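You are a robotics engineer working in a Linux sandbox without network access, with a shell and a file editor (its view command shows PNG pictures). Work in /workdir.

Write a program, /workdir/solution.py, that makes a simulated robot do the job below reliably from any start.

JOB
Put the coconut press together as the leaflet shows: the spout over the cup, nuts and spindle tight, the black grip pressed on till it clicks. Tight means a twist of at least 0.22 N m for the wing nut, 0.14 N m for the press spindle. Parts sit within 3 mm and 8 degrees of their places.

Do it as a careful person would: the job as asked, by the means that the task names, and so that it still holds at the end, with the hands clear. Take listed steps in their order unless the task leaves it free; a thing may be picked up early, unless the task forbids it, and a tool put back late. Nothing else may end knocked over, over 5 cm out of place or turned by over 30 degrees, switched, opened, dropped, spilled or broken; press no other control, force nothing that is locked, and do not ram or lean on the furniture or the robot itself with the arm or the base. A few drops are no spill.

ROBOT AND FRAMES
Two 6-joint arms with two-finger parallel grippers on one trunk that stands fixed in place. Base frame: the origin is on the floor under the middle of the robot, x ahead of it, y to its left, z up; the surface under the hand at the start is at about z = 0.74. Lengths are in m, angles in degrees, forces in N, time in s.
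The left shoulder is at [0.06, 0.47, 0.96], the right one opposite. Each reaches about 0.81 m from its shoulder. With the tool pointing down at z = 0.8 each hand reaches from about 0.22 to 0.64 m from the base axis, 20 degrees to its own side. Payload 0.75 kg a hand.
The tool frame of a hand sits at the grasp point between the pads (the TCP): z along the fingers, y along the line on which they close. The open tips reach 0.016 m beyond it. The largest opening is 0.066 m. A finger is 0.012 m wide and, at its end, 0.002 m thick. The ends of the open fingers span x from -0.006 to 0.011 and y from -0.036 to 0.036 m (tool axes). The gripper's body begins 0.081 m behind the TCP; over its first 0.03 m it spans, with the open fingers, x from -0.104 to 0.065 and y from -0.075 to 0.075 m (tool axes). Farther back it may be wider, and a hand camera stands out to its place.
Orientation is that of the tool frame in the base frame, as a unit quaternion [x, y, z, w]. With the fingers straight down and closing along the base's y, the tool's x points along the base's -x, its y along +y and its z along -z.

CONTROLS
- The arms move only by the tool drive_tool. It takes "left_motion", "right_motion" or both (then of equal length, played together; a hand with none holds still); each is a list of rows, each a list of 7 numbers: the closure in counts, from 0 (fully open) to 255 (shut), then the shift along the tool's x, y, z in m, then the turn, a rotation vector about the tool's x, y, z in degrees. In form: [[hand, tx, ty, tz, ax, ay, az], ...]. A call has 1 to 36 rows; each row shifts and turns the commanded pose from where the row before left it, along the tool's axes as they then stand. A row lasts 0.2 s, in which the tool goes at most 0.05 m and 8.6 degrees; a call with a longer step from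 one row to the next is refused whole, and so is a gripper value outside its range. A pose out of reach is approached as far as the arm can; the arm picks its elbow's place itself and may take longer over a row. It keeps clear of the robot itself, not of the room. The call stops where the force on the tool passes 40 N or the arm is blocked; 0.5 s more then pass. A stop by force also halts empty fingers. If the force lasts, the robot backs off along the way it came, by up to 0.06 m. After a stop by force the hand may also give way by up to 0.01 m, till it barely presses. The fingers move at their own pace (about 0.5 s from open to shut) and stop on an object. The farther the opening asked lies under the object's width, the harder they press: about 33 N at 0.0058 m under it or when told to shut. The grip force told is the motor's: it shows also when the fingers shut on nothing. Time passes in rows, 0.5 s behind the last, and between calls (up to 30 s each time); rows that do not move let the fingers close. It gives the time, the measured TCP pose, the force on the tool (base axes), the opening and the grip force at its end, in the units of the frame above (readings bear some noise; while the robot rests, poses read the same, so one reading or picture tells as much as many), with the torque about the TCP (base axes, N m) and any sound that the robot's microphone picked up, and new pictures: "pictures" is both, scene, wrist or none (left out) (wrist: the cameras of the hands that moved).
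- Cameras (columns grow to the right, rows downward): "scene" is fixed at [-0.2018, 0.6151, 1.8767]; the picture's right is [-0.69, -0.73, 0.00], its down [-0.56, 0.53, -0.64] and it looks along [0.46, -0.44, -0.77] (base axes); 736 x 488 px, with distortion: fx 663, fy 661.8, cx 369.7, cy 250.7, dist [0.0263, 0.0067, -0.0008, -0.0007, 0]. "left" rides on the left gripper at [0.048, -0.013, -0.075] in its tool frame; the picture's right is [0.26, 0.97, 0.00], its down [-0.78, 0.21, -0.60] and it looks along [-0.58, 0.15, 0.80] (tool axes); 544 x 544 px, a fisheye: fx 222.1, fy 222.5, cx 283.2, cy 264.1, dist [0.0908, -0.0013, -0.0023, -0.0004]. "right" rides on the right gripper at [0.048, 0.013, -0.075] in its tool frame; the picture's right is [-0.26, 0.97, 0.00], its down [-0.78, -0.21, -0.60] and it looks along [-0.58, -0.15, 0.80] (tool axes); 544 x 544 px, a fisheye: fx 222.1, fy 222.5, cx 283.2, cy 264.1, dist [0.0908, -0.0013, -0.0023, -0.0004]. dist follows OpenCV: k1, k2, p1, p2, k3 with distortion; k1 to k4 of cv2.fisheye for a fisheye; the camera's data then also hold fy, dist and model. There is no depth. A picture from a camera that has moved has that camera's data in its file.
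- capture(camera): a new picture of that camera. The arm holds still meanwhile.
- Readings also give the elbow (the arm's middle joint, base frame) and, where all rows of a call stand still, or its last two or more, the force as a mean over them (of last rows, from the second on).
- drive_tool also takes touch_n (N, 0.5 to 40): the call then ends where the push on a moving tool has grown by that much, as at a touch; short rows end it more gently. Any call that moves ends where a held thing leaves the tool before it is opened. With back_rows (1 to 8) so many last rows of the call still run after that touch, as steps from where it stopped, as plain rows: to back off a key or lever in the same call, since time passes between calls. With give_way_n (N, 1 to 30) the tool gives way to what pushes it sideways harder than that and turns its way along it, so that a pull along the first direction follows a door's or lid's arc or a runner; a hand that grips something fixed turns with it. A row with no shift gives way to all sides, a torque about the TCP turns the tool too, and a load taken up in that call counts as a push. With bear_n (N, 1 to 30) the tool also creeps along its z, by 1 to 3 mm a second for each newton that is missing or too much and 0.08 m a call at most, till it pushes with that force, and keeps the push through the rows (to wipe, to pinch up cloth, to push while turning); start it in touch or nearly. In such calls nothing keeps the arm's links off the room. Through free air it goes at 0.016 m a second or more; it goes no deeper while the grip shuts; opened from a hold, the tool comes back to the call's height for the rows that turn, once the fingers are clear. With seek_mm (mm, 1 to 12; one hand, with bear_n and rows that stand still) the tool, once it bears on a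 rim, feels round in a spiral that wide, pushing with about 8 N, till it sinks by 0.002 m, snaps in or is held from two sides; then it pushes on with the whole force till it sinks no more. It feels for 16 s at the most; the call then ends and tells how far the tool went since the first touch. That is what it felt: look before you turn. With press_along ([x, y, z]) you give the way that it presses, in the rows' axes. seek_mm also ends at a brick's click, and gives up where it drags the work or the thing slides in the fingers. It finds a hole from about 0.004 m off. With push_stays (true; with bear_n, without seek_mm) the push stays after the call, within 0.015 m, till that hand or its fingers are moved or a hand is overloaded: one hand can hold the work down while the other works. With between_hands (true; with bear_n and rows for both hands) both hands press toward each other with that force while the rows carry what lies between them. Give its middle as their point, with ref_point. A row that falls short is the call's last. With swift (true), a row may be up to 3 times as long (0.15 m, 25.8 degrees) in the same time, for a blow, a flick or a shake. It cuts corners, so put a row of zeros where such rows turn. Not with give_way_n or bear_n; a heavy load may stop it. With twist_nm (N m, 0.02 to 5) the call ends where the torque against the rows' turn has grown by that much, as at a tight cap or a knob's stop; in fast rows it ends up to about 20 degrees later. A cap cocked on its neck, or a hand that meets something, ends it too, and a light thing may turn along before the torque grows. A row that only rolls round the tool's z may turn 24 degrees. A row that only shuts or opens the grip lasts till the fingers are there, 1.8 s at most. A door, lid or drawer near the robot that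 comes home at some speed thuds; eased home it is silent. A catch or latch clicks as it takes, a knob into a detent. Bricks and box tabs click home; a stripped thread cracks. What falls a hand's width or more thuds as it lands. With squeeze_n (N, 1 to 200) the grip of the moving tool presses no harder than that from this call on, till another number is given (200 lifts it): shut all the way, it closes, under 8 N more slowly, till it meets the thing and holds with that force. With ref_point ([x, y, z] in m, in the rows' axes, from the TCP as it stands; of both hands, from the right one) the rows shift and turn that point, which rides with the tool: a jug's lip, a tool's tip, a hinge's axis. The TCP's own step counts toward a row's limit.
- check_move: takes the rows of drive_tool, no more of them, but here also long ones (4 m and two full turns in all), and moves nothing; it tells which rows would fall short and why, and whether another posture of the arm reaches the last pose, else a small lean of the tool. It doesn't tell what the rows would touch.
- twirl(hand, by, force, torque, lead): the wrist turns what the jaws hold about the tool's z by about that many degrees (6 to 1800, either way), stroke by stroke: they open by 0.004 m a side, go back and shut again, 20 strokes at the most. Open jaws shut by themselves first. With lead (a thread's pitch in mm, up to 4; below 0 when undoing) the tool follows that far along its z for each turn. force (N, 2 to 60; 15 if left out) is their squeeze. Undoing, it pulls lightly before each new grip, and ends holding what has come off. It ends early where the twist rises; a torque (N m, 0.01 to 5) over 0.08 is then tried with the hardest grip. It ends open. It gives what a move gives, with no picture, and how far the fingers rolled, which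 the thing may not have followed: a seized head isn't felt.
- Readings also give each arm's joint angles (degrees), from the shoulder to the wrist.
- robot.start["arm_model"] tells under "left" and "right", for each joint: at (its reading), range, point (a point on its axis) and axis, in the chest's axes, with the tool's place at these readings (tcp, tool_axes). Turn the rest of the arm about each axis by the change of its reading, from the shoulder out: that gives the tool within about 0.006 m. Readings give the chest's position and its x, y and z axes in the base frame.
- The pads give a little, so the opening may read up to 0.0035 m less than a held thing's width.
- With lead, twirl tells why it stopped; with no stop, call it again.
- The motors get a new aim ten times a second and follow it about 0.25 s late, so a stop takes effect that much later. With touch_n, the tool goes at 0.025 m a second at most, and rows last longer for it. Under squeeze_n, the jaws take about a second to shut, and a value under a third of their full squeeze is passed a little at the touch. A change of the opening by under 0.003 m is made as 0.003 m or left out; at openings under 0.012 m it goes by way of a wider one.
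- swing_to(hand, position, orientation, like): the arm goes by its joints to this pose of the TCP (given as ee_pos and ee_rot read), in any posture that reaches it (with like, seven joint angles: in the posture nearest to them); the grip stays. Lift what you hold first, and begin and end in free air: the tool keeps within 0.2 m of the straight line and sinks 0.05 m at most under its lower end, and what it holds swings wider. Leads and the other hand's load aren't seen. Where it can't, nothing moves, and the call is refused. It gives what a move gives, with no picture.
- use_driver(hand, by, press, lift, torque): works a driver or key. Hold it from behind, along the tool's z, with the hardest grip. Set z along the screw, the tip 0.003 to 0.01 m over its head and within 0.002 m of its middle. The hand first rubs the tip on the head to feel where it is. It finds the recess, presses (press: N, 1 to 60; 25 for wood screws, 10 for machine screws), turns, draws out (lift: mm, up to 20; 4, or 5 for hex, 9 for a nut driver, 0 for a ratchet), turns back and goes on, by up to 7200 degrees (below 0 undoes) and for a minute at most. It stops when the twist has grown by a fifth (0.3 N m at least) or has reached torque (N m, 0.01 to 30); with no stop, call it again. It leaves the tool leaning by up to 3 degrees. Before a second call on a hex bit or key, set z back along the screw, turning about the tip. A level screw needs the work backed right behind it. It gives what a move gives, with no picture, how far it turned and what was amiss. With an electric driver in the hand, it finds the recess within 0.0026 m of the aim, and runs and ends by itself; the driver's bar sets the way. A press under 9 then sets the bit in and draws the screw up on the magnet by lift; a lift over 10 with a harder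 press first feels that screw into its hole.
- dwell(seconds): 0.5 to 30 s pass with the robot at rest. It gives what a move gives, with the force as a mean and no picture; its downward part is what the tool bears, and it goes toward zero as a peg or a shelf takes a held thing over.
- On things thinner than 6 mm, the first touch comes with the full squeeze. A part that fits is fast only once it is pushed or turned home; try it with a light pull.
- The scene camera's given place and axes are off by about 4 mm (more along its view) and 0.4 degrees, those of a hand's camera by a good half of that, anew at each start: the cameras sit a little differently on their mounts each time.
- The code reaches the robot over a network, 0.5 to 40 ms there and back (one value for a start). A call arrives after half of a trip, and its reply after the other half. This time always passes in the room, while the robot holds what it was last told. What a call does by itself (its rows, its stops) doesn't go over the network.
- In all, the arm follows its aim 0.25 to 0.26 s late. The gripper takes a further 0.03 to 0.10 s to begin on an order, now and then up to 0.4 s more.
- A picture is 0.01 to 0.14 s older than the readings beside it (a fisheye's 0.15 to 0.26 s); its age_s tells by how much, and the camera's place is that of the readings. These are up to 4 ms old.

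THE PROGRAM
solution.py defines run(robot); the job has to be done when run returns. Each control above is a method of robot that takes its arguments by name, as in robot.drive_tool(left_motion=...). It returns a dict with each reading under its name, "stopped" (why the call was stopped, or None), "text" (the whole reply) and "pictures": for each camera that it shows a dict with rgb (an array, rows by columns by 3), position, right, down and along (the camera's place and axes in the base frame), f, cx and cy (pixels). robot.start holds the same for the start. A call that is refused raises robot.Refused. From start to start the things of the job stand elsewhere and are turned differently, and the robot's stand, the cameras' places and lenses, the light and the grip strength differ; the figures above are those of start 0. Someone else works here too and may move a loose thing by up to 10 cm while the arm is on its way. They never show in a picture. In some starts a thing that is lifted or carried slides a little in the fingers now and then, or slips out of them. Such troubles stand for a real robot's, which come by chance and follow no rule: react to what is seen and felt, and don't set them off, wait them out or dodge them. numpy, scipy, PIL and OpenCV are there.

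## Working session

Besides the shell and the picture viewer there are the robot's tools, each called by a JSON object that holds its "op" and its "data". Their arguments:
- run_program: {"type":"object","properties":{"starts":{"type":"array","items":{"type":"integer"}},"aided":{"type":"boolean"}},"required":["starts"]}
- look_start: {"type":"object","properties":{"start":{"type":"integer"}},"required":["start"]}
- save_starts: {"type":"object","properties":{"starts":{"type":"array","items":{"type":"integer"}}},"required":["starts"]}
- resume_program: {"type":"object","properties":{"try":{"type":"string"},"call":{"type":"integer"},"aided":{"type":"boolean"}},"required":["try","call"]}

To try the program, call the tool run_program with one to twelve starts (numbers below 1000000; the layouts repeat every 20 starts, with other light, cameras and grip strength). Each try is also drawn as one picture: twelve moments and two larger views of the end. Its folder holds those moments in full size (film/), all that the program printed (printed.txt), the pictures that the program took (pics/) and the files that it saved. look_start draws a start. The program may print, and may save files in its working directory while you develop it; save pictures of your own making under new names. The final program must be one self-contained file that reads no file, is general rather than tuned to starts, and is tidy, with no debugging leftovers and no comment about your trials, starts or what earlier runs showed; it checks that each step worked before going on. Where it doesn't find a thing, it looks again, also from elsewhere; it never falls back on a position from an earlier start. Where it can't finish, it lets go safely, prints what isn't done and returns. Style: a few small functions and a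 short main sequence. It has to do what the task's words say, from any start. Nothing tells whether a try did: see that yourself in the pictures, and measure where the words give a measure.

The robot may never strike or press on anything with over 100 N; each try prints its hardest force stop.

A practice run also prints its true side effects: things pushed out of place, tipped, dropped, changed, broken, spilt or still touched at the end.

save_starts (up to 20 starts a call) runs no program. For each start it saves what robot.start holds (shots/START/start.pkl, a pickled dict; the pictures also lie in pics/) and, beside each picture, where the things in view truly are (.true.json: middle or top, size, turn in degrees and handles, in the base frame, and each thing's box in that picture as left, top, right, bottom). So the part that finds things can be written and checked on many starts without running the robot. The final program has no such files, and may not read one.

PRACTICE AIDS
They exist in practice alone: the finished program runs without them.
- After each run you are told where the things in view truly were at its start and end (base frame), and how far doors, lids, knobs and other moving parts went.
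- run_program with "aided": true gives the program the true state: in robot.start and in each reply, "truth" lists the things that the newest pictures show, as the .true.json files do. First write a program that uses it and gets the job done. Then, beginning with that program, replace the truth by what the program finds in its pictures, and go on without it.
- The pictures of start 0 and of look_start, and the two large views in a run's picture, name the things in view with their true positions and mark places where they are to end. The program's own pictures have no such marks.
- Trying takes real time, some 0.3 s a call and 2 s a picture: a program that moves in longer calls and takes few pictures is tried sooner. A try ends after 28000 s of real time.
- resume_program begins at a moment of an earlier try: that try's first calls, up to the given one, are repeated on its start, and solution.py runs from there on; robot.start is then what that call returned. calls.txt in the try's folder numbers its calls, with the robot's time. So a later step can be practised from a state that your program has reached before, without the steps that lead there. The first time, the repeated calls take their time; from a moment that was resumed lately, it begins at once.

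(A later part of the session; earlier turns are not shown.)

```bash
cd /workdir && ls p && wc -l p/[a-y]_*.py && cat p/y_main.py && cat p/x17.py
```

```text
a_geometry.py
b_vision.py
c_shapes.py
d_world.py
e_plan.py
f_bench.py
g_frame.py
h_place.py
i_screw.py
x1.py
x10.py
x11.py
x12.py
x13.py
x14.py
x15.py
x16.py
x17.py
x18.py
x2.py
x3.py
x4.py
x5.py
x6.py
x7.py
x8.py
x9.py
y_main.py
zz_debug.py
  124 p/a_geometry.py
  339 p/b_vision.py
  138 p/c_shapes.py
  317 p/d_world.py
  121 p/e_plan.py
  180 p/f_bench.py
  137 p/g_frame.py
  245 p/h_place.py
   85 p/i_screw.py
   60 p/y_main.py
 1746 total
from i_screw import *
# ---------------------------------------------------------------- the job

def set_up_frame(bench):
    for arm in (bench.left, bench.right):
        arm.move(drawn_in(arm, at_height(arm.pose(), HIGH + 0.01)))
    bench.find_tray(bench.left)
    bench.find_frame(bench.right)
    bench.find_tray(bench.right)
    bench.find_edge(bench.right)
    draw_frame_near(bench)
    checkpoint(bench, "drawn")  # debug


def load_press(bench):
    bench.park(bench.right)
    bench.find_frame(bench.left, bench.frame.pose()[:2, 3])
    bench.survey(bench.left)
    for part in (bench.cup, bench.strainer, bench.pan, bench.basket, bench.plunger):
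        mount(bench, part, let_go)


def mount_bar(bench):
    bench.park(bench.left)
    bench.survey(bench.right)
    for part in (*bench.spacers, bench.bar, *bench.washers):
        mount(bench, part, let_go)


def tighten_nuts(bench):
    for nut in bench.nuts:
        mount(bench, nut, screw_tight)


def mount_spindle(bench):
    mount(bench, bench.spindle, screw_tight)
    mount(bench, bench.star, press_home)


def clear_hands(bench):
    for arm in (bench.left, bench.right):
        try:
            arm.open_to(min(OPEN, arm.gap + 0.012))
            bench.park(arm)
        except Trouble as trouble:
            print(f"The {arm.side} hand is not parked: {trouble}")


def run(robot):
    bench = Bench(robot)
    steps = [(set_up_frame, "frame"), (load_press, "cup, strainer, drip pan, basket, plunger"),
             (mount_bar, "spacers, cross bar, washers"), (tighten_nuts, "wing nuts"), (mount_spindle, "spindle, star grip")]
    try:
        while steps:
            steps[0][0](bench)
            steps.pop(0)
        print("The press is put together.")
    except (Trouble, robot.Refused) as trouble:
        print(f"Stopped: {trouble}. Not finished: {'; '.join(name for _, name in steps)}.")
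    clear_hands(bench)
from i_screw import *


_bring, _dropped = bring, set()


def bring(bench, part, turned):
    if id(part) not in _dropped:
        _dropped.add(id(part))
        arm = part.arm
        foot = apply(bench.trays[arm], [0.055, 0.085, 0])
        foot[2] = TRAY + 0.003
        goal = pose(foot, turn(Y * -20 * DEG)) @ flat(yaw=yaw_of(part.pose())) @ inv(part.local())
        arm.move(raised(goal, 0.05))
        arm.move(goal, 0.01)
        arm.open_to(OPEN)
        arm.move(raised(arm.pose(), 0.06))
        arm.shut()
        bench.look(arm)
        print("JUDGE dropped", SPY.n, part.name, _truth_of(part))
    _bring(bench, part, turned)


def run(robot):
    bench = Bench(robot)
    print("JUDGE", bench.trays[bench.right], apply(bench.trays[bench.right], [0.055, 0.085, 0]))
    mount(bench, bench.spindle, screw_tight)
```

```bash
cd /workdir && cat p/h_place.py
```

```text
from g_frame import *
# ---------------------------------------------------------------- picking and placing

def level(T):
    return flat(*T[:3, 3], yaw_of(T))


def seat_of(bench, part):
    """Where the part belongs."""
    return flat(*(part.base.pose()[:3, 3] + bench.frame.pose()[:3, :3] @ part.place), yaw_of(bench.frame.pose()))


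def way_to_grip(grasp):
    return [backed(grasp, 0.075), backed(grasp, 0.035), grasp]


def way_to_seat(bench, part, tool):
    """Tool poses from beside the frame to over the seat, and the last one at the seat."""
    frame, over = bench.frame.pose(), raised(tool, max(part.entry, part.ready.depth) + 0.012)
    aside = 0.03 - 0.16 * bench.outward(part.arm) - apply(inv(frame), tool[:3, 3])[1]
    return [at_height(pose(frame[:3, 1] * aside) @ over, max(0.93, over[2, 3] + 0.005)), over, raised(tool, part.drop)]


def easiest(arm, choices, way, gap, points):
    """The least hardship among the ways that these choices lead to, and the choice that has it."""
    options = [(hardship(arm, way(choice), gap, points), choice) for choice in choices]
    return min(options, key=lambda option: option[0], default=(np.inf, None))


class Errand:
    """The easiest way to fetch a part: which way round it is taken, the grip, the opening, its turn in its seat."""

    def __init__(self, bench, part):
        arm, points, seat, place = part.arm, bench.obstacles(but=part), seat_of(bench, part), level(part.pose())
        takes, puts = [T @ part.shape.stance for T in turns(part.lie.period)], turns(part.period * part.keyed)
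        least = 1000
        for grip in part.lie.grips:
            putting, put = easiest(arm, puts, lambda T: way_to_seat(bench, part, seat @ T @ grip), part.width + 0.01, points)
            for opening, narrowness in ((part.width + 0.024, 0), (part.width + 0.01, 8)):
                if putting + narrowness < least:
                    clean = [T for T in takes if not catches(place @ T @ grip, part.width, opening, points)]
                    taking, take = easiest(arm, clean, lambda T: way_to_grip(place @ T @ grip), opening, points)
                    if putting + narrowness + taking < least:
                        least = putting + narrowness + taking
                        self.take, self.grip, self.opening, self.turned = take, grip, min(OPEN, opening), put
        if least == 1000:
            part.forget()
            raise Trouble(f"the {part.name} cannot be brought to its place")
        print("   grip cost %.1f lean %.0f open %.0f" % (least, tilt_of(self.grip) / DEG, self.opening * 1e3), arm.reading_for(part.pose() @ self.take @ self.grip) / DEG, arm.reading_for(seat @ self.turned @ self.grip) / DEG)  # debug


def holds(part):
    return max(part.width - 0.004, 0.0005) < part.arm.gap < part.width + 0.006


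def see_frame(bench, look):
    return look.tracks(bench.frame, standing(1, 0.3), standing(10, 4), 0.35)


def see_held(part, look, least=0.3):
    """Sees how the part lies in the fingers, where it may have slid."""
    slide = np.array([1, 0.3, 1, 0.3, 1, 0.3])
    if not (holds(part) and look.tracks(part, spread(0.8, 1.5) * slide, spread(5, 12) * slide, least, part.ready.pinch)):
        raise Trouble(f"the {part.name} is not in the hand as it should be")


def pick(bench, part, errand):
    """Takes the part up."""
    arm, grip = part.arm, errand.take @ errand.grip
    arm.open_to(errand.opening)
    bench.go(arm, way_to_grip(level(part.pose()) @ grip)[0])
    for stage, unsure in ((1, standing(6, 4)), (2, standing(1, 1))):
        part.loosen(unsure)
        if not bench.look(arm).sees(part, 0.28):
            part.forget()
            raise Trouble(f"the {part.name} is no longer where it was")
        goal = way_to_grip(level(part.pose()) @ grip)[stage]
        if stage == 2:
            arm.settle(backed(goal, 0.025))
        arm.move(goal, 0.015)
    arm.settle(goal, 0.001, 0.001)
    arm.shut()
    report(bench, arm, "shut", goal)  # debug
    if part.parent is None:
        part.source = level(part.pose()) @ errand.take
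    part.lay(part.ready, arm, inv(arm.pose()) @ part.pose() @ errand.take, spread(0.5, 1))
    part.loosen(np.array([0.5, 1.5, 1, 2, 2, 3]) * spread(1, 1), part.ready.pinch)
    if holds(part):
        arm.move(raised(arm.pose(), 0.04), 0.012)
    see_held(part, bench.look(arm), 0.2)


def look_at_work(bench, part):
    """Sees the frame, the held part and what it goes on in one picture."""
    look = bench.look(part.arm)
    see_held(part, look)
    seen = see_frame(bench, look)
    if part.base is not bench.frame:
        seen |= look.sees(part.base)
    return seen


def tool_for(bench, part, turned, height):
    """The tool's pose that has the held part this high over its seat."""
    return raised(seat_of(bench, part) @ turned, height) @ inv(part.local())


def off_seat(bench, part):
    return part.pose()[:3, 3] - seat_of(bench, part)[:3, 3]


def bring(bench, part, turned):
    """Carries the held part to over its seat."""
    arm = part.arm
    beside = way_to_seat(bench, part, tool_for(bench, part, turned, 0))[0]
    bench.go(arm, beside, beside[2, 3])
    look_at_work(bench, part)
    arm.move(way_to_seat(bench, part, tool_for(bench, part, turned, 0))[1], 0.02)


def hover(bench, part, turned):
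    """Sets the held part just over the mouth of its seat."""
    arm = part.arm
    if not look_at_work(bench, part):
        raise Trouble("the frame is no longer where it was")
    arm.move(tool_for(bench, part, turned, part.entry + 0.004), 0.01)
    look_at_work(bench, part)
    arm.settle(tool_for(bench, part, turned, part.entry + 0.003), 0.0006, 0.0015, part.local()[:3, 3], 0.35 if part.keyed else 2)
    print("   hover", off_seat(bench, part) * 1e3, "tilt %.1f" % (tilt_of(part.pose()) / DEG))  # debug


def sink(bench, part, turned, height, push=6):
    """Feels the held part down toward a height over its seat, pushing about so hard at most."""
    arm, balked = part.arm, 0
    free = np.clip(arm.force()[2], -2, 2)
    for _ in range(30):
        left, pushing = off_seat(bench, part)[2] - height, arm.force()[2] > free + push
        print("      sink", off_seat(bench, part) * 1e3, arm.force())  # debug
        balked += pushing
        if left < 0.001 or balked > 3:
            return
        arm.inch(tool_for(bench, part, turned, height + left), part.local()[:3, 3], 0 if pushing else -min(left, 0.0025))


def is_down(bench, part, height):
    """Whether a new picture shows the held part upright at this height over its seat."""
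    look_at_work(bench, part)
    print("   down to %.1f:" % (height * 1e3), off_seat(bench, part) * 1e3, "tilt %.1f" % (tilt_of(part.pose()) / DEG), _truth_of(part))  # debug
    return off_seat(bench, part)[2] < height + min(0.003, (part.entry - height) / 2) and tilt_of(part.pose()) < 4 * DEG


def insert(bench, part, turned):
    """Brings the held part from over its seat down to where it is let go or made fast."""
    arm, entered = part.arm, max(part.drop, part.entry - 0.007)
    for _ in range(4):
        hover(bench, part, turned)
        sink(bench, part, turned, entered)
        if is_down(bench, part, entered):
            if entered == part.drop:
                return
            if off_seat(bench, part)[2] > part.drop + 0.008:
                arm.glide(tool_for(bench, part, turned, part.drop + 0.004), 0.006, touch_n=12)
            sink(bench, part, turned, part.drop)
            if is_down(bench, part, part.drop):
                return
        print("   RETRY insert")  # debug
        arm.move(raised(arm.pose(), part.entry + 0.012 - off_seat(bench, part)[2]), 0.008)
    raise Trouble(f"the {part.name} does not go into its place")


def is_seated(bench, part):
    off, askew = off_seat(bench, part), part.keyed and abs(wrapped(yaw_of(part.local()), part.period)) > 6 * DEG
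    print("   left at", off * 1e3, "tilt %.1f" % (tilt_of(part.pose()) / DEG), _truth_of(part))  # debug
    return not askew and norm(off[:2]) < 0.003 and off[2] < 0.003 and tilt_of(part.pose()) < max(6 * DEG, 0.003 / part.radius)


def withdraw(bench, part):
    """Lifts the open hand off a part and goes aside; tells whether the part was seen, and whether in its place."""
    arm, frame, seen, seated = part.arm, bench.frame, False, False
    beside, over, _ = way_to_seat(bench, part, raised(arm.pose(), -part.drop))
    for shift in (0.005 * Z, 0.02 * Z, 0.02 * (Z + unit((beside - over)[:3, 3]))):
        arm.move(drawn_in(arm, pose(shift) @ over), 0.012)
        look = bench.look(arm)
        see_frame(bench, look)
        if look.tracks(part, spread(1, 0.5), np.array([0.003, 0.003, 0.005, 0.1, 0.1, 0.1]), 0.3):
            seen, seated = True, is_seated(bench, part)
        if seated:
            height = (inv(frame.pose()) @ seat_of(bench, part))[2, 3]
            part.put(frame, at_height(level(part.local()), height), standing(0.7, 1))
            break
    arm.move(drawn_in(arm, beside), 0.02)
    return seen, seated


def let_go(bench, part, turned, height=0.0):
    """Opens the hand, which should leave the part that high over its seat, and checks that it is seated."""
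    part.arm.open_to(min(OPEN, part.width + 0.012))
    part.put(bench.frame, inv(bench.frame.pose()) @ raised(seat_of(bench, part), height) @ turned, spread(1, 1))
    seen, seated = withdraw(bench, part)
    if not (seen or part.fast):
        part.forget()
    if not seated:
        raise Trouble(f"the {part.name} does not sit in its place")


def free_hand(bench, part):
    """Ends a failed errand: what the hand still holds is put back where it was taken from."""
    arm = part.arm
    if part.parent is arm and holds(part):
        arm.move(raised(arm.pose(), max(0.02, part.entry + 0.015 - off_seat(bench, part)[2]) * (arm.pose()[2, 3] < HIGH)), 0.01)
        goal = part.source @ inv(part.local())
        bench.go(arm, raised(goal, 0.04))
        arm.settle(raised(goal, 0.03))
        arm.glide(goal, 0.005, touch_n=8)
    arm.open_to(min(OPEN, max(arm.gap, part.width + 0.012)))
    arm.move(drawn_in(arm, backed(arm.pose(), 0.04)), 0.012)
    if part.parent is arm:
        part.forget()


def mount(bench, part, finish):
    """Fetches a part, inserts it and finishes with it; starts over where it is moved or slips away."""
    print("PART", part.name)  # debug
    for _ in range(5):
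        if part.rest is None:
            bench.seek(part)
        try:
            errand = Errand(bench, part)
            pick(bench, part, errand)
            bring(bench, part, errand.turned)
            checkpoint(bench, part.name + " brought")  # debug
            insert(bench, part, errand.turned)
            finish(bench, part, errand.turned)
            checkpoint(bench, part.name)  # debug
            return
        except Trouble as trouble:
            if part.fast:
                raise
            print(f"Starting over: {trouble}")
            free_hand(bench, part)
            if part.source is not None:
                bench.find_frame(part.arm, bench.frame.pose()[:2, 3])
    raise Trouble(f"the {part.name} could not be put in its place")
```

```bash
cd /workdir && cat p/e_plan.py p/f_bench.py p/i_screw.py
```

```text
from d_world import *
# ---------------------------------------------------------------- the parts

POST, TIP = 0.075, 0.0164


class Lie:
    """A way in which a part can lie, and the tool's poses on it that take it with the tips depth under its top (mm)."""

    def __init__(self, shape, top, depth, foot=0, period=0, rim=0, shift=3, yaws=(0,), leans=(0, 10, 20, 30, -10, -20)):
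        self.shape, self.skin, self.foot, self.period = shape, shape.skin(), foot * MM, period * DEG
        self.depth, self.pinch = depth * MM, pose(Z * (TIP - depth * MM / 2))
        grips = [flat(yaw=(yaw - 90 * side) * DEG) @ pointing((0, side * rim * MM, (top - depth / 2) * MM), 0, lean * DEG)
                 @ pose(-shift * MM * X) @ inv(self.pinch) for yaw in yaws for lean in leans for side in (1, -1)]
        self.grips = [grip for grip in grips if (shape.stance @ grip)[2, 2] < -0.3]


class Part(Thing):
    """A loose part, in mm: the width that the fingers close on, how it lies ready and how after a fall, and its peg."""

    def __init__(self, arm, name, width, ready, *fallen, peg=(0, 0)):
        super().__init__(arm.belief, name, ready.shape)
        self.arm, self.width, self.ready, self.lies, self.period = arm, width * MM, ready, [ready, *fallen], ready.period
        self.radius, self.peg = norm(ready.skin[:, :2], axis=1).max(), Shape().lathe(MM * np.array([(peg[0], 0), peg])).skin()
        self.source, self.last_place, self.fast = None, None, False

    def lay(self, lie, parent, rest, sigma):
        self.lie, self.shape, self.skin = lie, lie.shape, lie.skin
        self.put(parent, rest, sigma)

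    def forget(self):
        self.last_place = self.pose()[:2, 3]
        self.parent = self.rest = None

    def goes(self, base, place, entry, keyed=False, drop=0):
        """Its seat lies at a place on the base; it meets that from entry above and is let go from drop above."""
        self.base, self.place, self.entry, self.keyed, self.drop = base, np.array(place) * MM, entry * MM, keyed, drop * MM
        return self

    def screws(self, pitch, twist, fork=0):
        """It is screwed till the wrist feels that twist: in a grip, or by fingers that stand fork apart against its wings."""
        self.pitch, self.twist, self.fork = pitch * MM, twist, fork * MM
        self.turning_grip = pointing(Z * (0.009 + TIP)) if fork else self.ready.grips[0]
        return self


# ---------------------------------------------------------------- choosing poses

HEELS = MM * np.array([(x, y * side, z) for x, y, z in ((66, 25, -68), (-120, 25, -92), (0, 76, -81)) for side in (1, -1)])


def hand_boxes(gap):
    g = gap / 2 / MM
    finger = [(-8, g, -8, 11, g + 8, 17), (-18, g + 2, -34, 17, g + 20, -8), (-27, g + 5, -81, 24, g + 27, -34)]
    mirrored = [(x0, -y1, z0, x1, -y0, z1) for x0, y0, z0, x1, y1, z1 in finger]
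    body = [(-35, -76, -110, 20, 76, -81), (15, -25, -95, 66, 25, -68), (-120, -25, -142, -30, 25, -92)]
    return MM * np.reshape(finger + mirrored + body, (-1, 2, 3))


def clearance(T, boxes, points):
    Q = apply(inv(T), points)
    Q = Q[norm(Q - [-0.02, 0, -0.06], axis=1) < 0.16][:, None]
    outside = np.maximum(0, np.maximum(boxes[:, 0] - Q, Q - boxes[:, 1]))
    return np.sqrt((outside ** 2).sum(2).min(initial=1.0))


def catches(T, width, gap, points):
    """Whether the fingers would catch any of the points as they close from gap on a thing of this width."""
    x, y, z = abs(apply(inv(T), points)).T
    return np.any((x < 0.013) & (y > width / 2 - 0.004) & (y < gap / 2) & (z < 0.02))


def strain(arm, T):
    """How near a pose is to the arm's limits."""
    q = arm.reading_for(T)
    margin = np.minimum(q - LOWEST, HIGHEST - q) / DEG
    return np.inf if np.any(margin < [4, 4, 4, 4, 4, 10]) else np.sum((np.maximum(0, [0, 0, 26, 0, 0, 20] - margin) / 10) ** 2) + 0.02 * q[5] ** 2


def hardship(arm, poses, gap, points):
    """What speaks against a way through tool poses: the arm's limits, a leaning hand and things near it."""
    cost = max(strain(arm, T) for T in poses) + (tilt_of(poses[-1]) / (15 * DEG)) ** 2
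    if cost == np.inf:
        return cost
    boxes = hand_boxes(gap)
    between_poses = [pose(A[:3, 3] + share * (B[:3, 3] - A[:3, 3]), B[:3, :3])
                     for A, B in zip(poses, poses[1:]) for share in (0.35, 0.7)]
    room = min(clearance(T, boxes, points) for T in poses + between_poses)
    room = min(room, apply(poses[-1], HEELS)[:, 2].min() - TABLE - 0.008)
    return cost + (max(0, 0.018 - room) / 0.004) ** 2 + 1000 * (room < 0.002)


def drawn_in(arm, T):
    """The pose, shifted toward the shoulder as far as it takes to reach it with ease."""
    for _ in range(40):
        if arm.reaches(T, 40 * DEG):
            break
        T = pose(-0.005 * unit((T[:3, 3] - arm.shoulder) * [1, 1, 0])) @ T
    return T


def at_height(T, z):
    return raised(T, z - T[2, 3])


def travel(arm, goal, z):
    """Goes up to the height z, across and down to the goal."""
    for T in (arm.pose(), goal):
        if T[2, 3] < z - 0.01:
            arm.move(drawn_in(arm, at_height(T, z)))
    arm.move(goal)


def overview(arm, point, height, swivel=0.0):
    """A tool pose whose camera has a point of the table in the clear part of its picture."""
    way = np.asarray(point[:2]) - arm.shoulder[:2]
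    short = max(0, norm(way) - 0.44)
    camera = pointing((*point[:2], TABLE), np.arctan2(way[1], way[0]), np.arctan2(short, height))
    return drawn_in(arm, camera @ flat(yaw=swivel) @ pose((-0.048, 0, 0.075 - np.hypot(short, height))))


from e_plan import *
# ---------------------------------------------------------------- finding things

HIGH, TRAY = 1.02, TABLE + 0.003
ASLANT = (-45, -55, -65, -75, -90)


class Bench:
    """The two arms and all that they work on."""

    def __init__(self, robot):
        belief = Belief()
        self.left, self.right = left, right = Arm(robot, "left", belief), Arm(robot, "right", belief)
        self.frame, self.trays, self.edge = Thing(belief, "frame", frame_shape()), {}, None
        self.frame.skin = self.frame.shape.skin()
        self.fixtures = []
        self.list_vessels(left, self.frame)
        self.list_fittings(right, self.frame)
        self.parts = [self.pan, self.basket, self.plunger, self.strainer, self.cup, self.bar, self.star,
                      self.spindle, *self.spacers, *self.washers, *self.nuts]

    def list_vessels(self, arm, frame):
        self.cup = Part(arm, "cup", 49.2, Lie(vessel(0.0246, 0.0223, 0.042, 0.003, 0.002), 42, 16)).goes(frame, (0, -53, 12), 5)
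        self.strainer = Part(arm, "strainer", 53.2, Lie(strainer_shape(), 24, 6)).goes(self.cup, (0, 0, 28), 14)
        self.pan = Part(arm, "drip pan", 2.3, Lie(pan_shape(), 28, 10, period=360, rim=50.9, yaws=range(-65, 250, 10)))
        self.pan.goes(frame, (0, 30, 65), 7, keyed=True)
        tipped = Lie(Tipped([(36, 0), (36, 70), (33.6, 48)], ANY), 68, 10, period=360, rim=34.8,
                     yaws=range(0, 360, 15), leans=(-35, -45, -55, 35, 45))
        self.basket = Part(arm, "basket", 2.4, Lie(vessel(0.036, 0.0336, 0.07, 0.048, 0.003), 70, 14, rim=34.8), tipped)
        self.basket.goes(self.pan, (0, 0, 10), 18)
        self.plunger = Part(arm, "plunger", 17, Lie(plunger_shape(), 38, 16)).goes(self.basket, (0, 0, 48), 22)

    def list_fittings(self, arm, frame):
        lies = Lie(spacer_shape(), 40, 16), Lie(Tipped([(9.3, 0), (9.3, 40), (4.6, 40)], DARK), 35, 10, period=180, leans=ASLANT)
        self.spacers = [Part(arm, "spacer", 18.6, *lies, peg=(3, 10)).goes(frame, (x, 30, 135), 69, drop=2) for x in (-75, 75)]
        self.bar = Part(arm, "cross bar", 30, Lie(bar_shape(), 14, 11, period=180, yaws=[90]))
        self.bar.goes(frame, (0, 30, 175), 29, keyed=True, drop=2)
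        lies = Lie(washer_shape(), 4, 6.5, foot=12), Lie(washer_shape(), 4, 3.5, leans=[0])
        self.washers = [Part(arm, "washer", 26, *lies, peg=(8, 16)).goes(frame, (x, 30, 189), 15, drop=6) for x in (-75, 75)]
        self.nuts = [Part(arm, "wing nut", 39.5, Lie(nut_shape(), 22, 10, period=180, shift=0, leans=[0]))
                     .goes(frame, (x, 30, 193), 11.5, drop=8).screws(1.25, 0.42, fork=22) for x in (-75, 75)]
        tipped = Lie(Tipped([(4.6, 0), (4.6, 27), (14.6, 27), (14.6, 48), (4.2, 49), (4.2, 59)], UNBLUE), 45, 12, period=360, leans=ASLANT)
        self.spindle = Part(arm, "spindle", 29.2, Lie(spindle_shape(), 49, 15, foot=3, shift=0, leans=[0]), tipped, peg=(11, 28))
        self.spindle.goes(self.bar, (0, 0, -11), 25, drop=11).screws(1.75, 0.28)
        self.star = Part(arm, "star grip", 47, Lie(star_shape(), 29, 12, period=60)).goes(self.spindle, (0, 0, 49), 11, drop=2)

    def look(self, arm):
        return Look(arm, [self.frame] + self.parts)

    def obstacles(self, but=None):
        known = [thing for thing in [self.frame] + self.parts if thing.rest is not None and thing is not but]
        return np.vstack([apply(thing.pose(), thing.skin) for thing in known] + self.fixtures)

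    def ground(self, arm, place):
        """The height of what a thing at this place lies on: the arm's tray, the frame's plate or the table."""
        for T, half, height in ((self.trays[arm], (0.132, 0.167), TRAY), (self.frame.pose(), (0.1, 0.09), TABLE + 0.009)):
            if np.all(abs(between(T, place)[:2]) < half):
                return height
        return TABLE

    def outward(self, arm):
        return 1 if arm is self.left else -1

    def go(self, arm, goal, z=0.93):
        """Travels to a pose at the height z or, where the way passes near the posts, high over them."""
        way = apply(inv(self.frame.pose()), np.linspace(arm.pose()[:3, 3], goal[:3, 3], 30))
        near = np.hypot(np.maximum(0, abs(way[:, 0]) - POST), way[:, 1] - 0.03).min() < 0.1
        travel(arm, goal, HIGH + 0.02 if near else z)

    def park(self, arm):
        travel(arm, pointing((0.36, 0.38 * self.outward(arm), HIGH)), HIGH)

    def find_frame(self, arm, middle=(0.45, -0.05)):
        """Finds the frame anew; this also shows how far off the arm's readings are."""
        for swivel, shift in ((0, 0), (50, 0.05), (-50, -0.05), (90, 0)):
            travel(arm, overview(arm, np.add(middle, (0, shift)), 0.37, swivel * DEG), HIGH)
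            look = self.look(arm)
            look.find_fingers()
            region = [(middle[0] - 0.17, middle[0] + 0.17), (middle[1] - 0.2, middle[1] + 0.2)]
            fit = look.search(self.frame, self.frame.shape, TABLE, region, np.radians(np.arange(0, 360, 6)), 0.004, 8)[0]
            if fit.merit() > 0.48:
                if self.frame.rest is None or norm(between(self.frame.pose(), fit.place)[:3]) > 0.06:
                    self.frame.put(None, fit.place, standing(50, 20))
                if look.adopt(self.frame, fit):
                    return
        raise Trouble("the frame is not to be seen")

    def find_tray(self, arm):
        side = self.outward(arm)
        for swivel, y in ((0, 0.32), (40, 0.26), (-40, 0.38)):
            travel(arm, overview(arm, (0.46, side * y), 0.35, swivel * DEG), HIGH)
            look = self.look(arm)
            look.find_fingers()
            score, place = likely_places(look.view, arm.camera.pose(), tray_shape(ANY), TABLE,
                                         [(0.33, 0.56), sorted((side * 0.12, side * 0.52))],
                                         np.radians(np.arange(-120, -60, 2)), 0.004)[0]
            if score > 0.55:
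                self.trays[arm] = place
                self.fixtures.append(apply(place, tray_shape(ANY).tubes[0][0]))
                return
        raise Trouble(f"the {arm.side} tray is not to be seen")

    def find_edge(self, arm):
        """Finds the table's near edge, all along which the picture turns from dark to light."""
        xs = np.arange(0.12, self.trays[arm][0, 3] - 0.18, 0.002)
        for y in (0.2 * self.outward(arm), 0.3 * self.outward(arm)):
            travel(arm, overview(arm, (xs[-1], y), 0.35), HIGH)
            view = self.look(arm).view
            uv = view.pixels(apply(inv(arm.camera.pose()), table_grid(xs, y + np.arange(-0.12, 0.12, 0.005), TABLE)))
            light = view.at(view.layers, uv)[..., 0]
            rise = np.median(view.inside(uv[:-2]) * (light[2:] - light[:-2]) / (light[2:] + light[:-2] + 5), 1)
            self.edge = xs[1 + rise.argmax()] if rise.max() > 0.08 else xs[-1] - 0.02
            print("EDGE", self.edge, rise.max(), xs[-1])  # debug
            if rise.max() > 0.08:
                return

    def sweep(self, arm, lost, fallen):
        """Searches anew for the arm's loose parts, from one place after another; yields them after each look."""
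        loose, tray = [part for part in self.parts if part.arm is arm and part.parent is None], self.trays[arm][:2, 3]
        for part in loose:
            part.rest = None
        lost = tray + (0.03, 0) if lost is None else lost
        for middle, swivel, reach in ((tray, 0, 0.16), (lost, 45, 0.2), (tray - (0.05, 0), -45, 0.26), (tray + (0.07, 0), 90, 0.26)):
            self.go(arm, overview(arm, middle, 0.31, swivel * DEG), 0.96)
            look = self.look(arm)
            look.find_fingers()
            self.spot(look, [part for part in loose if part.rest is None], TRAY, middle, reach, fallen)
            yield loose

    def survey(self, arm):
        """Finds the parts that lie ready on the arm's tray, and with them the pegs that they stand on."""
        for loose in self.sweep(arm, None, 0):
            found = [part for part in loose if part.rest is not None]
            if len(found) == len(loose):
                break
        self.fixtures += [apply(at_height(part.pose(), TRAY), part.peg) for part in found]

    def seek(self, part):
        """Finds a part that has been moved or has fallen."""
        if not any(part.rest is not None and self.inspect(part) for _ in self.sweep(part.arm, part.last_place, 0.7)):
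            raise Trouble(f"the {part.name} is not to be seen")

    def inspect(self, part):
        """Sees from near by how a part lies; if it is tipped, the view is on one of its ends."""
        arm, place, points = part.arm, part.pose(), self.obstacles()
        views = [place @ pointing(Z * 0.02, yaw * DEG, 35 * DEG) @ pose((-0.048, 0, 0.075 - distance))
                 for distance in (0.2, 0.26) for yaw in (90, -90)]
        free = [T for T in views if hardship(arm, [at_height(T, 0.96), T], arm.gap, points) < 20]
        self.go(arm, (free + [overview(arm, place[:2, 3], 0.31)])[0], 0.96)
        part.rest = None
        self.spot(self.look(arm), [part], self.ground(arm, place), place[:2, 3], 0.05, 1)
        return part.rest is not None

    def is_free(self, place):
        known = [thing for thing in [self.frame] + self.parts if thing.rest is not None]
        return all(norm(apply(thing.pose(), thing.skin)[:, :2] - place[:2, 3], axis=1).min() > 0.009 for thing in known)

    def sightings(self, look, part, ground, region, fallen):
        """The worth, lie and pose of all that may be the part; fallen is what a lie other than the ready one counts."""
        step = 3 * DEG if part.radius > 0.08 else 10 * DEG
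        for lie in part.lies if fallen else [part.ready]:
            for fit in look.search(part, lie.shape, ground + lie.foot, region, np.arange(0, lie.period or step, step), 0.0015, 6):
                if fit.merit() > 0.35: print("     spot", part.name, part.lies.index(lie), fit.place[:2, 3] * 1e3, "%.0f %.2f %.1f" % (yaw_of(fit.place) / DEG, fit.merit(), fit.support()), self.is_free(fit.place))  # debug
                if fit.merit() > 0.4 and self.is_free(fit.place):
                    yield fit.support() * (1 if lie is part.ready else fallen), lie, fit.place

    def spot(self, look, parts, ground, middle, reach, fallen):
        """Searches round a place for parts, and shares the sites that show out among them, as some look alike."""
        region = [(middle[0] - reach, middle[0] + reach), (middle[1] + 0.03 - reach, middle[1] - 0.03 + reach)]
        sites, best = [], {}
        for row, part in enumerate(parts):
            for sighting in sorted(self.sightings(look, part, ground, region, fallen), key=lambda sighting: -sighting[0]):
                sites.append(sighting[2][:2, 3])
                best.setdefault((row, np.argmax(norm(sites - sites[-1], axis=1) < 0.02)), sighting)
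        worth = np.zeros((len(parts), len(sites)))
        for index, sighting in best.items():
            worth[index] = sighting[0]
        for index in zip(*linear_sum_assignment(worth, maximize=True)):
            if index in best and self.is_free(best[index][2]):
                parts[index[0]].lay(best[index][1], None, best[index][2], standing(6, 6))
from h_place import *
# ---------------------------------------------------------------- screwing and pressing

def stroke(arm, aim):
    """Turns the wrist forward, by small steps where that gets hard; tells whether the twist has reached aim."""
    for _ in range(6):
        if arm.q[5] < 115 * DEG and arm.roll(min(120 * DEG - arm.q[5], 200 * DEG), 6, twist_nm=0.08):
            twists = [0.0]
            while len(twists) < 20 and arm.q[5] < 160 * DEG and not arm.roll(2 * DEG):
                twists.append(arm.twist())
                print("      j5 %.1f lag %.1f Tz %.2f gap %.1f" % (arm.q[5] / DEG, (arm.aim - arm.q)[5] / DEG, arm.twist(), arm.gap * 1e3), arm.force())  # debug
                if np.mean(twists[-2:]) >= aim:
                    return True
    return False


def see_on_thread(bench, part, height):
    """Opens the hand and sees how the part stands on its thread, about that high over its seat."""
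    seat = inv(bench.frame.pose()) @ seat_of(bench, part)
    part.arm.open_to(part.width + 0.013)
    part.put(bench.frame, raised(seat, height), standing(0.2, 8) + np.r_[0.0007 * Z, 0, 0, 0])
    look = bench.look(part.arm)
    see_frame(bench, look)
    return look.sees_turned(part, 0.35)


def take_again(part):
    """Turns the open hand back as far as it may, centres it on the part and takes hold."""
    arm = part.arm
    goal = min((level(part.pose()) @ T @ part.turning_grip for T in turns(part.period)),
               key=lambda T: (arm.reading_for(T)[5] + 155 * DEG) % (2 * np.pi))
    arm.roll(arm.reading_for(goal)[5] - arm.q[5])
    arm.settle(goal, 0.001, 0.002, (0, 0, 0.008), 10)
    if part.fork:
        arm.open_to(part.fork)
    else:
        arm.shut()


def screw_tight(bench, part, turned):
    """Starts a part on its thread and turns it, stroke by stroke, till it is down and tight."""
    arm, missed = part.arm, 0
    sink(bench, part, turned, 0, 4)
    if tilt_of(arm.pose()) > 20 * DEG:
        let_go(bench, part, turned, part.drop)
    for _ in range(25):
        height, start = off_seat(bench, part)[2], arm.q[5]
        report(bench, arm, "begins j5 %.0f" % (start / DEG))  # debug
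        tight = stroke(arm, part.twist)
        report(bench, arm, "stroke tight %s j5 %.0f" % (tight, arm.q[5] / DEG))  # debug
        seen = see_on_thread(bench, part, max(0, height - part.pitch * (arm.q[5] - start) / (2 * np.pi)))
        print("   height %.1f yaw %.0f" % (off_seat(bench, part)[2] * 1e3, yaw_of(part.pose()) / DEG), _truth_of(part))  # debug
        missed = 0 if seen else missed + 1
        part.fast |= seen and off_seat(bench, part)[2] < part.drop / 2
        if missed > 1 and not part.fast:
            part.forget()
            raise Trouble(f"the {part.name} is no longer on its thread")
        if tight and off_seat(bench, part)[2] < 0.003:
            withdraw(bench, part)
            return
        take_again(part)
    raise Trouble(f"the {part.name} does not get tight")


def press_home(bench, part, turned):
    """Pushes a part onto its seat, harder and harder, till it clicks."""
    arm = part.arm
    for _ in range(3):
        sink(bench, part, turned, -0.003, 4)
        slack, arm.heard = arm.aim - arm.q, ""
        for push in range(2, 26, 2):
            arm.preload(slack + arm.spring(arm.q, -push * Z))
            arm.drive([np.zeros(6)] * 3)
            report(bench, arm, "push %d" % push)  # debug
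            part.fast = "snap" in arm.heard or "click" in arm.heard
            if part.fast or arm.force()[2] > 33 or arm.reply["stopped"]:
                break
        arm.preload(slack)
        if part.fast:
            return let_go(bench, part, turned)
        arm.move(raised(arm.pose(), part.entry + 0.01), 0.008)
        insert(bench, part, turned)
    raise Trouble(f"the {part.name} does not click")
```

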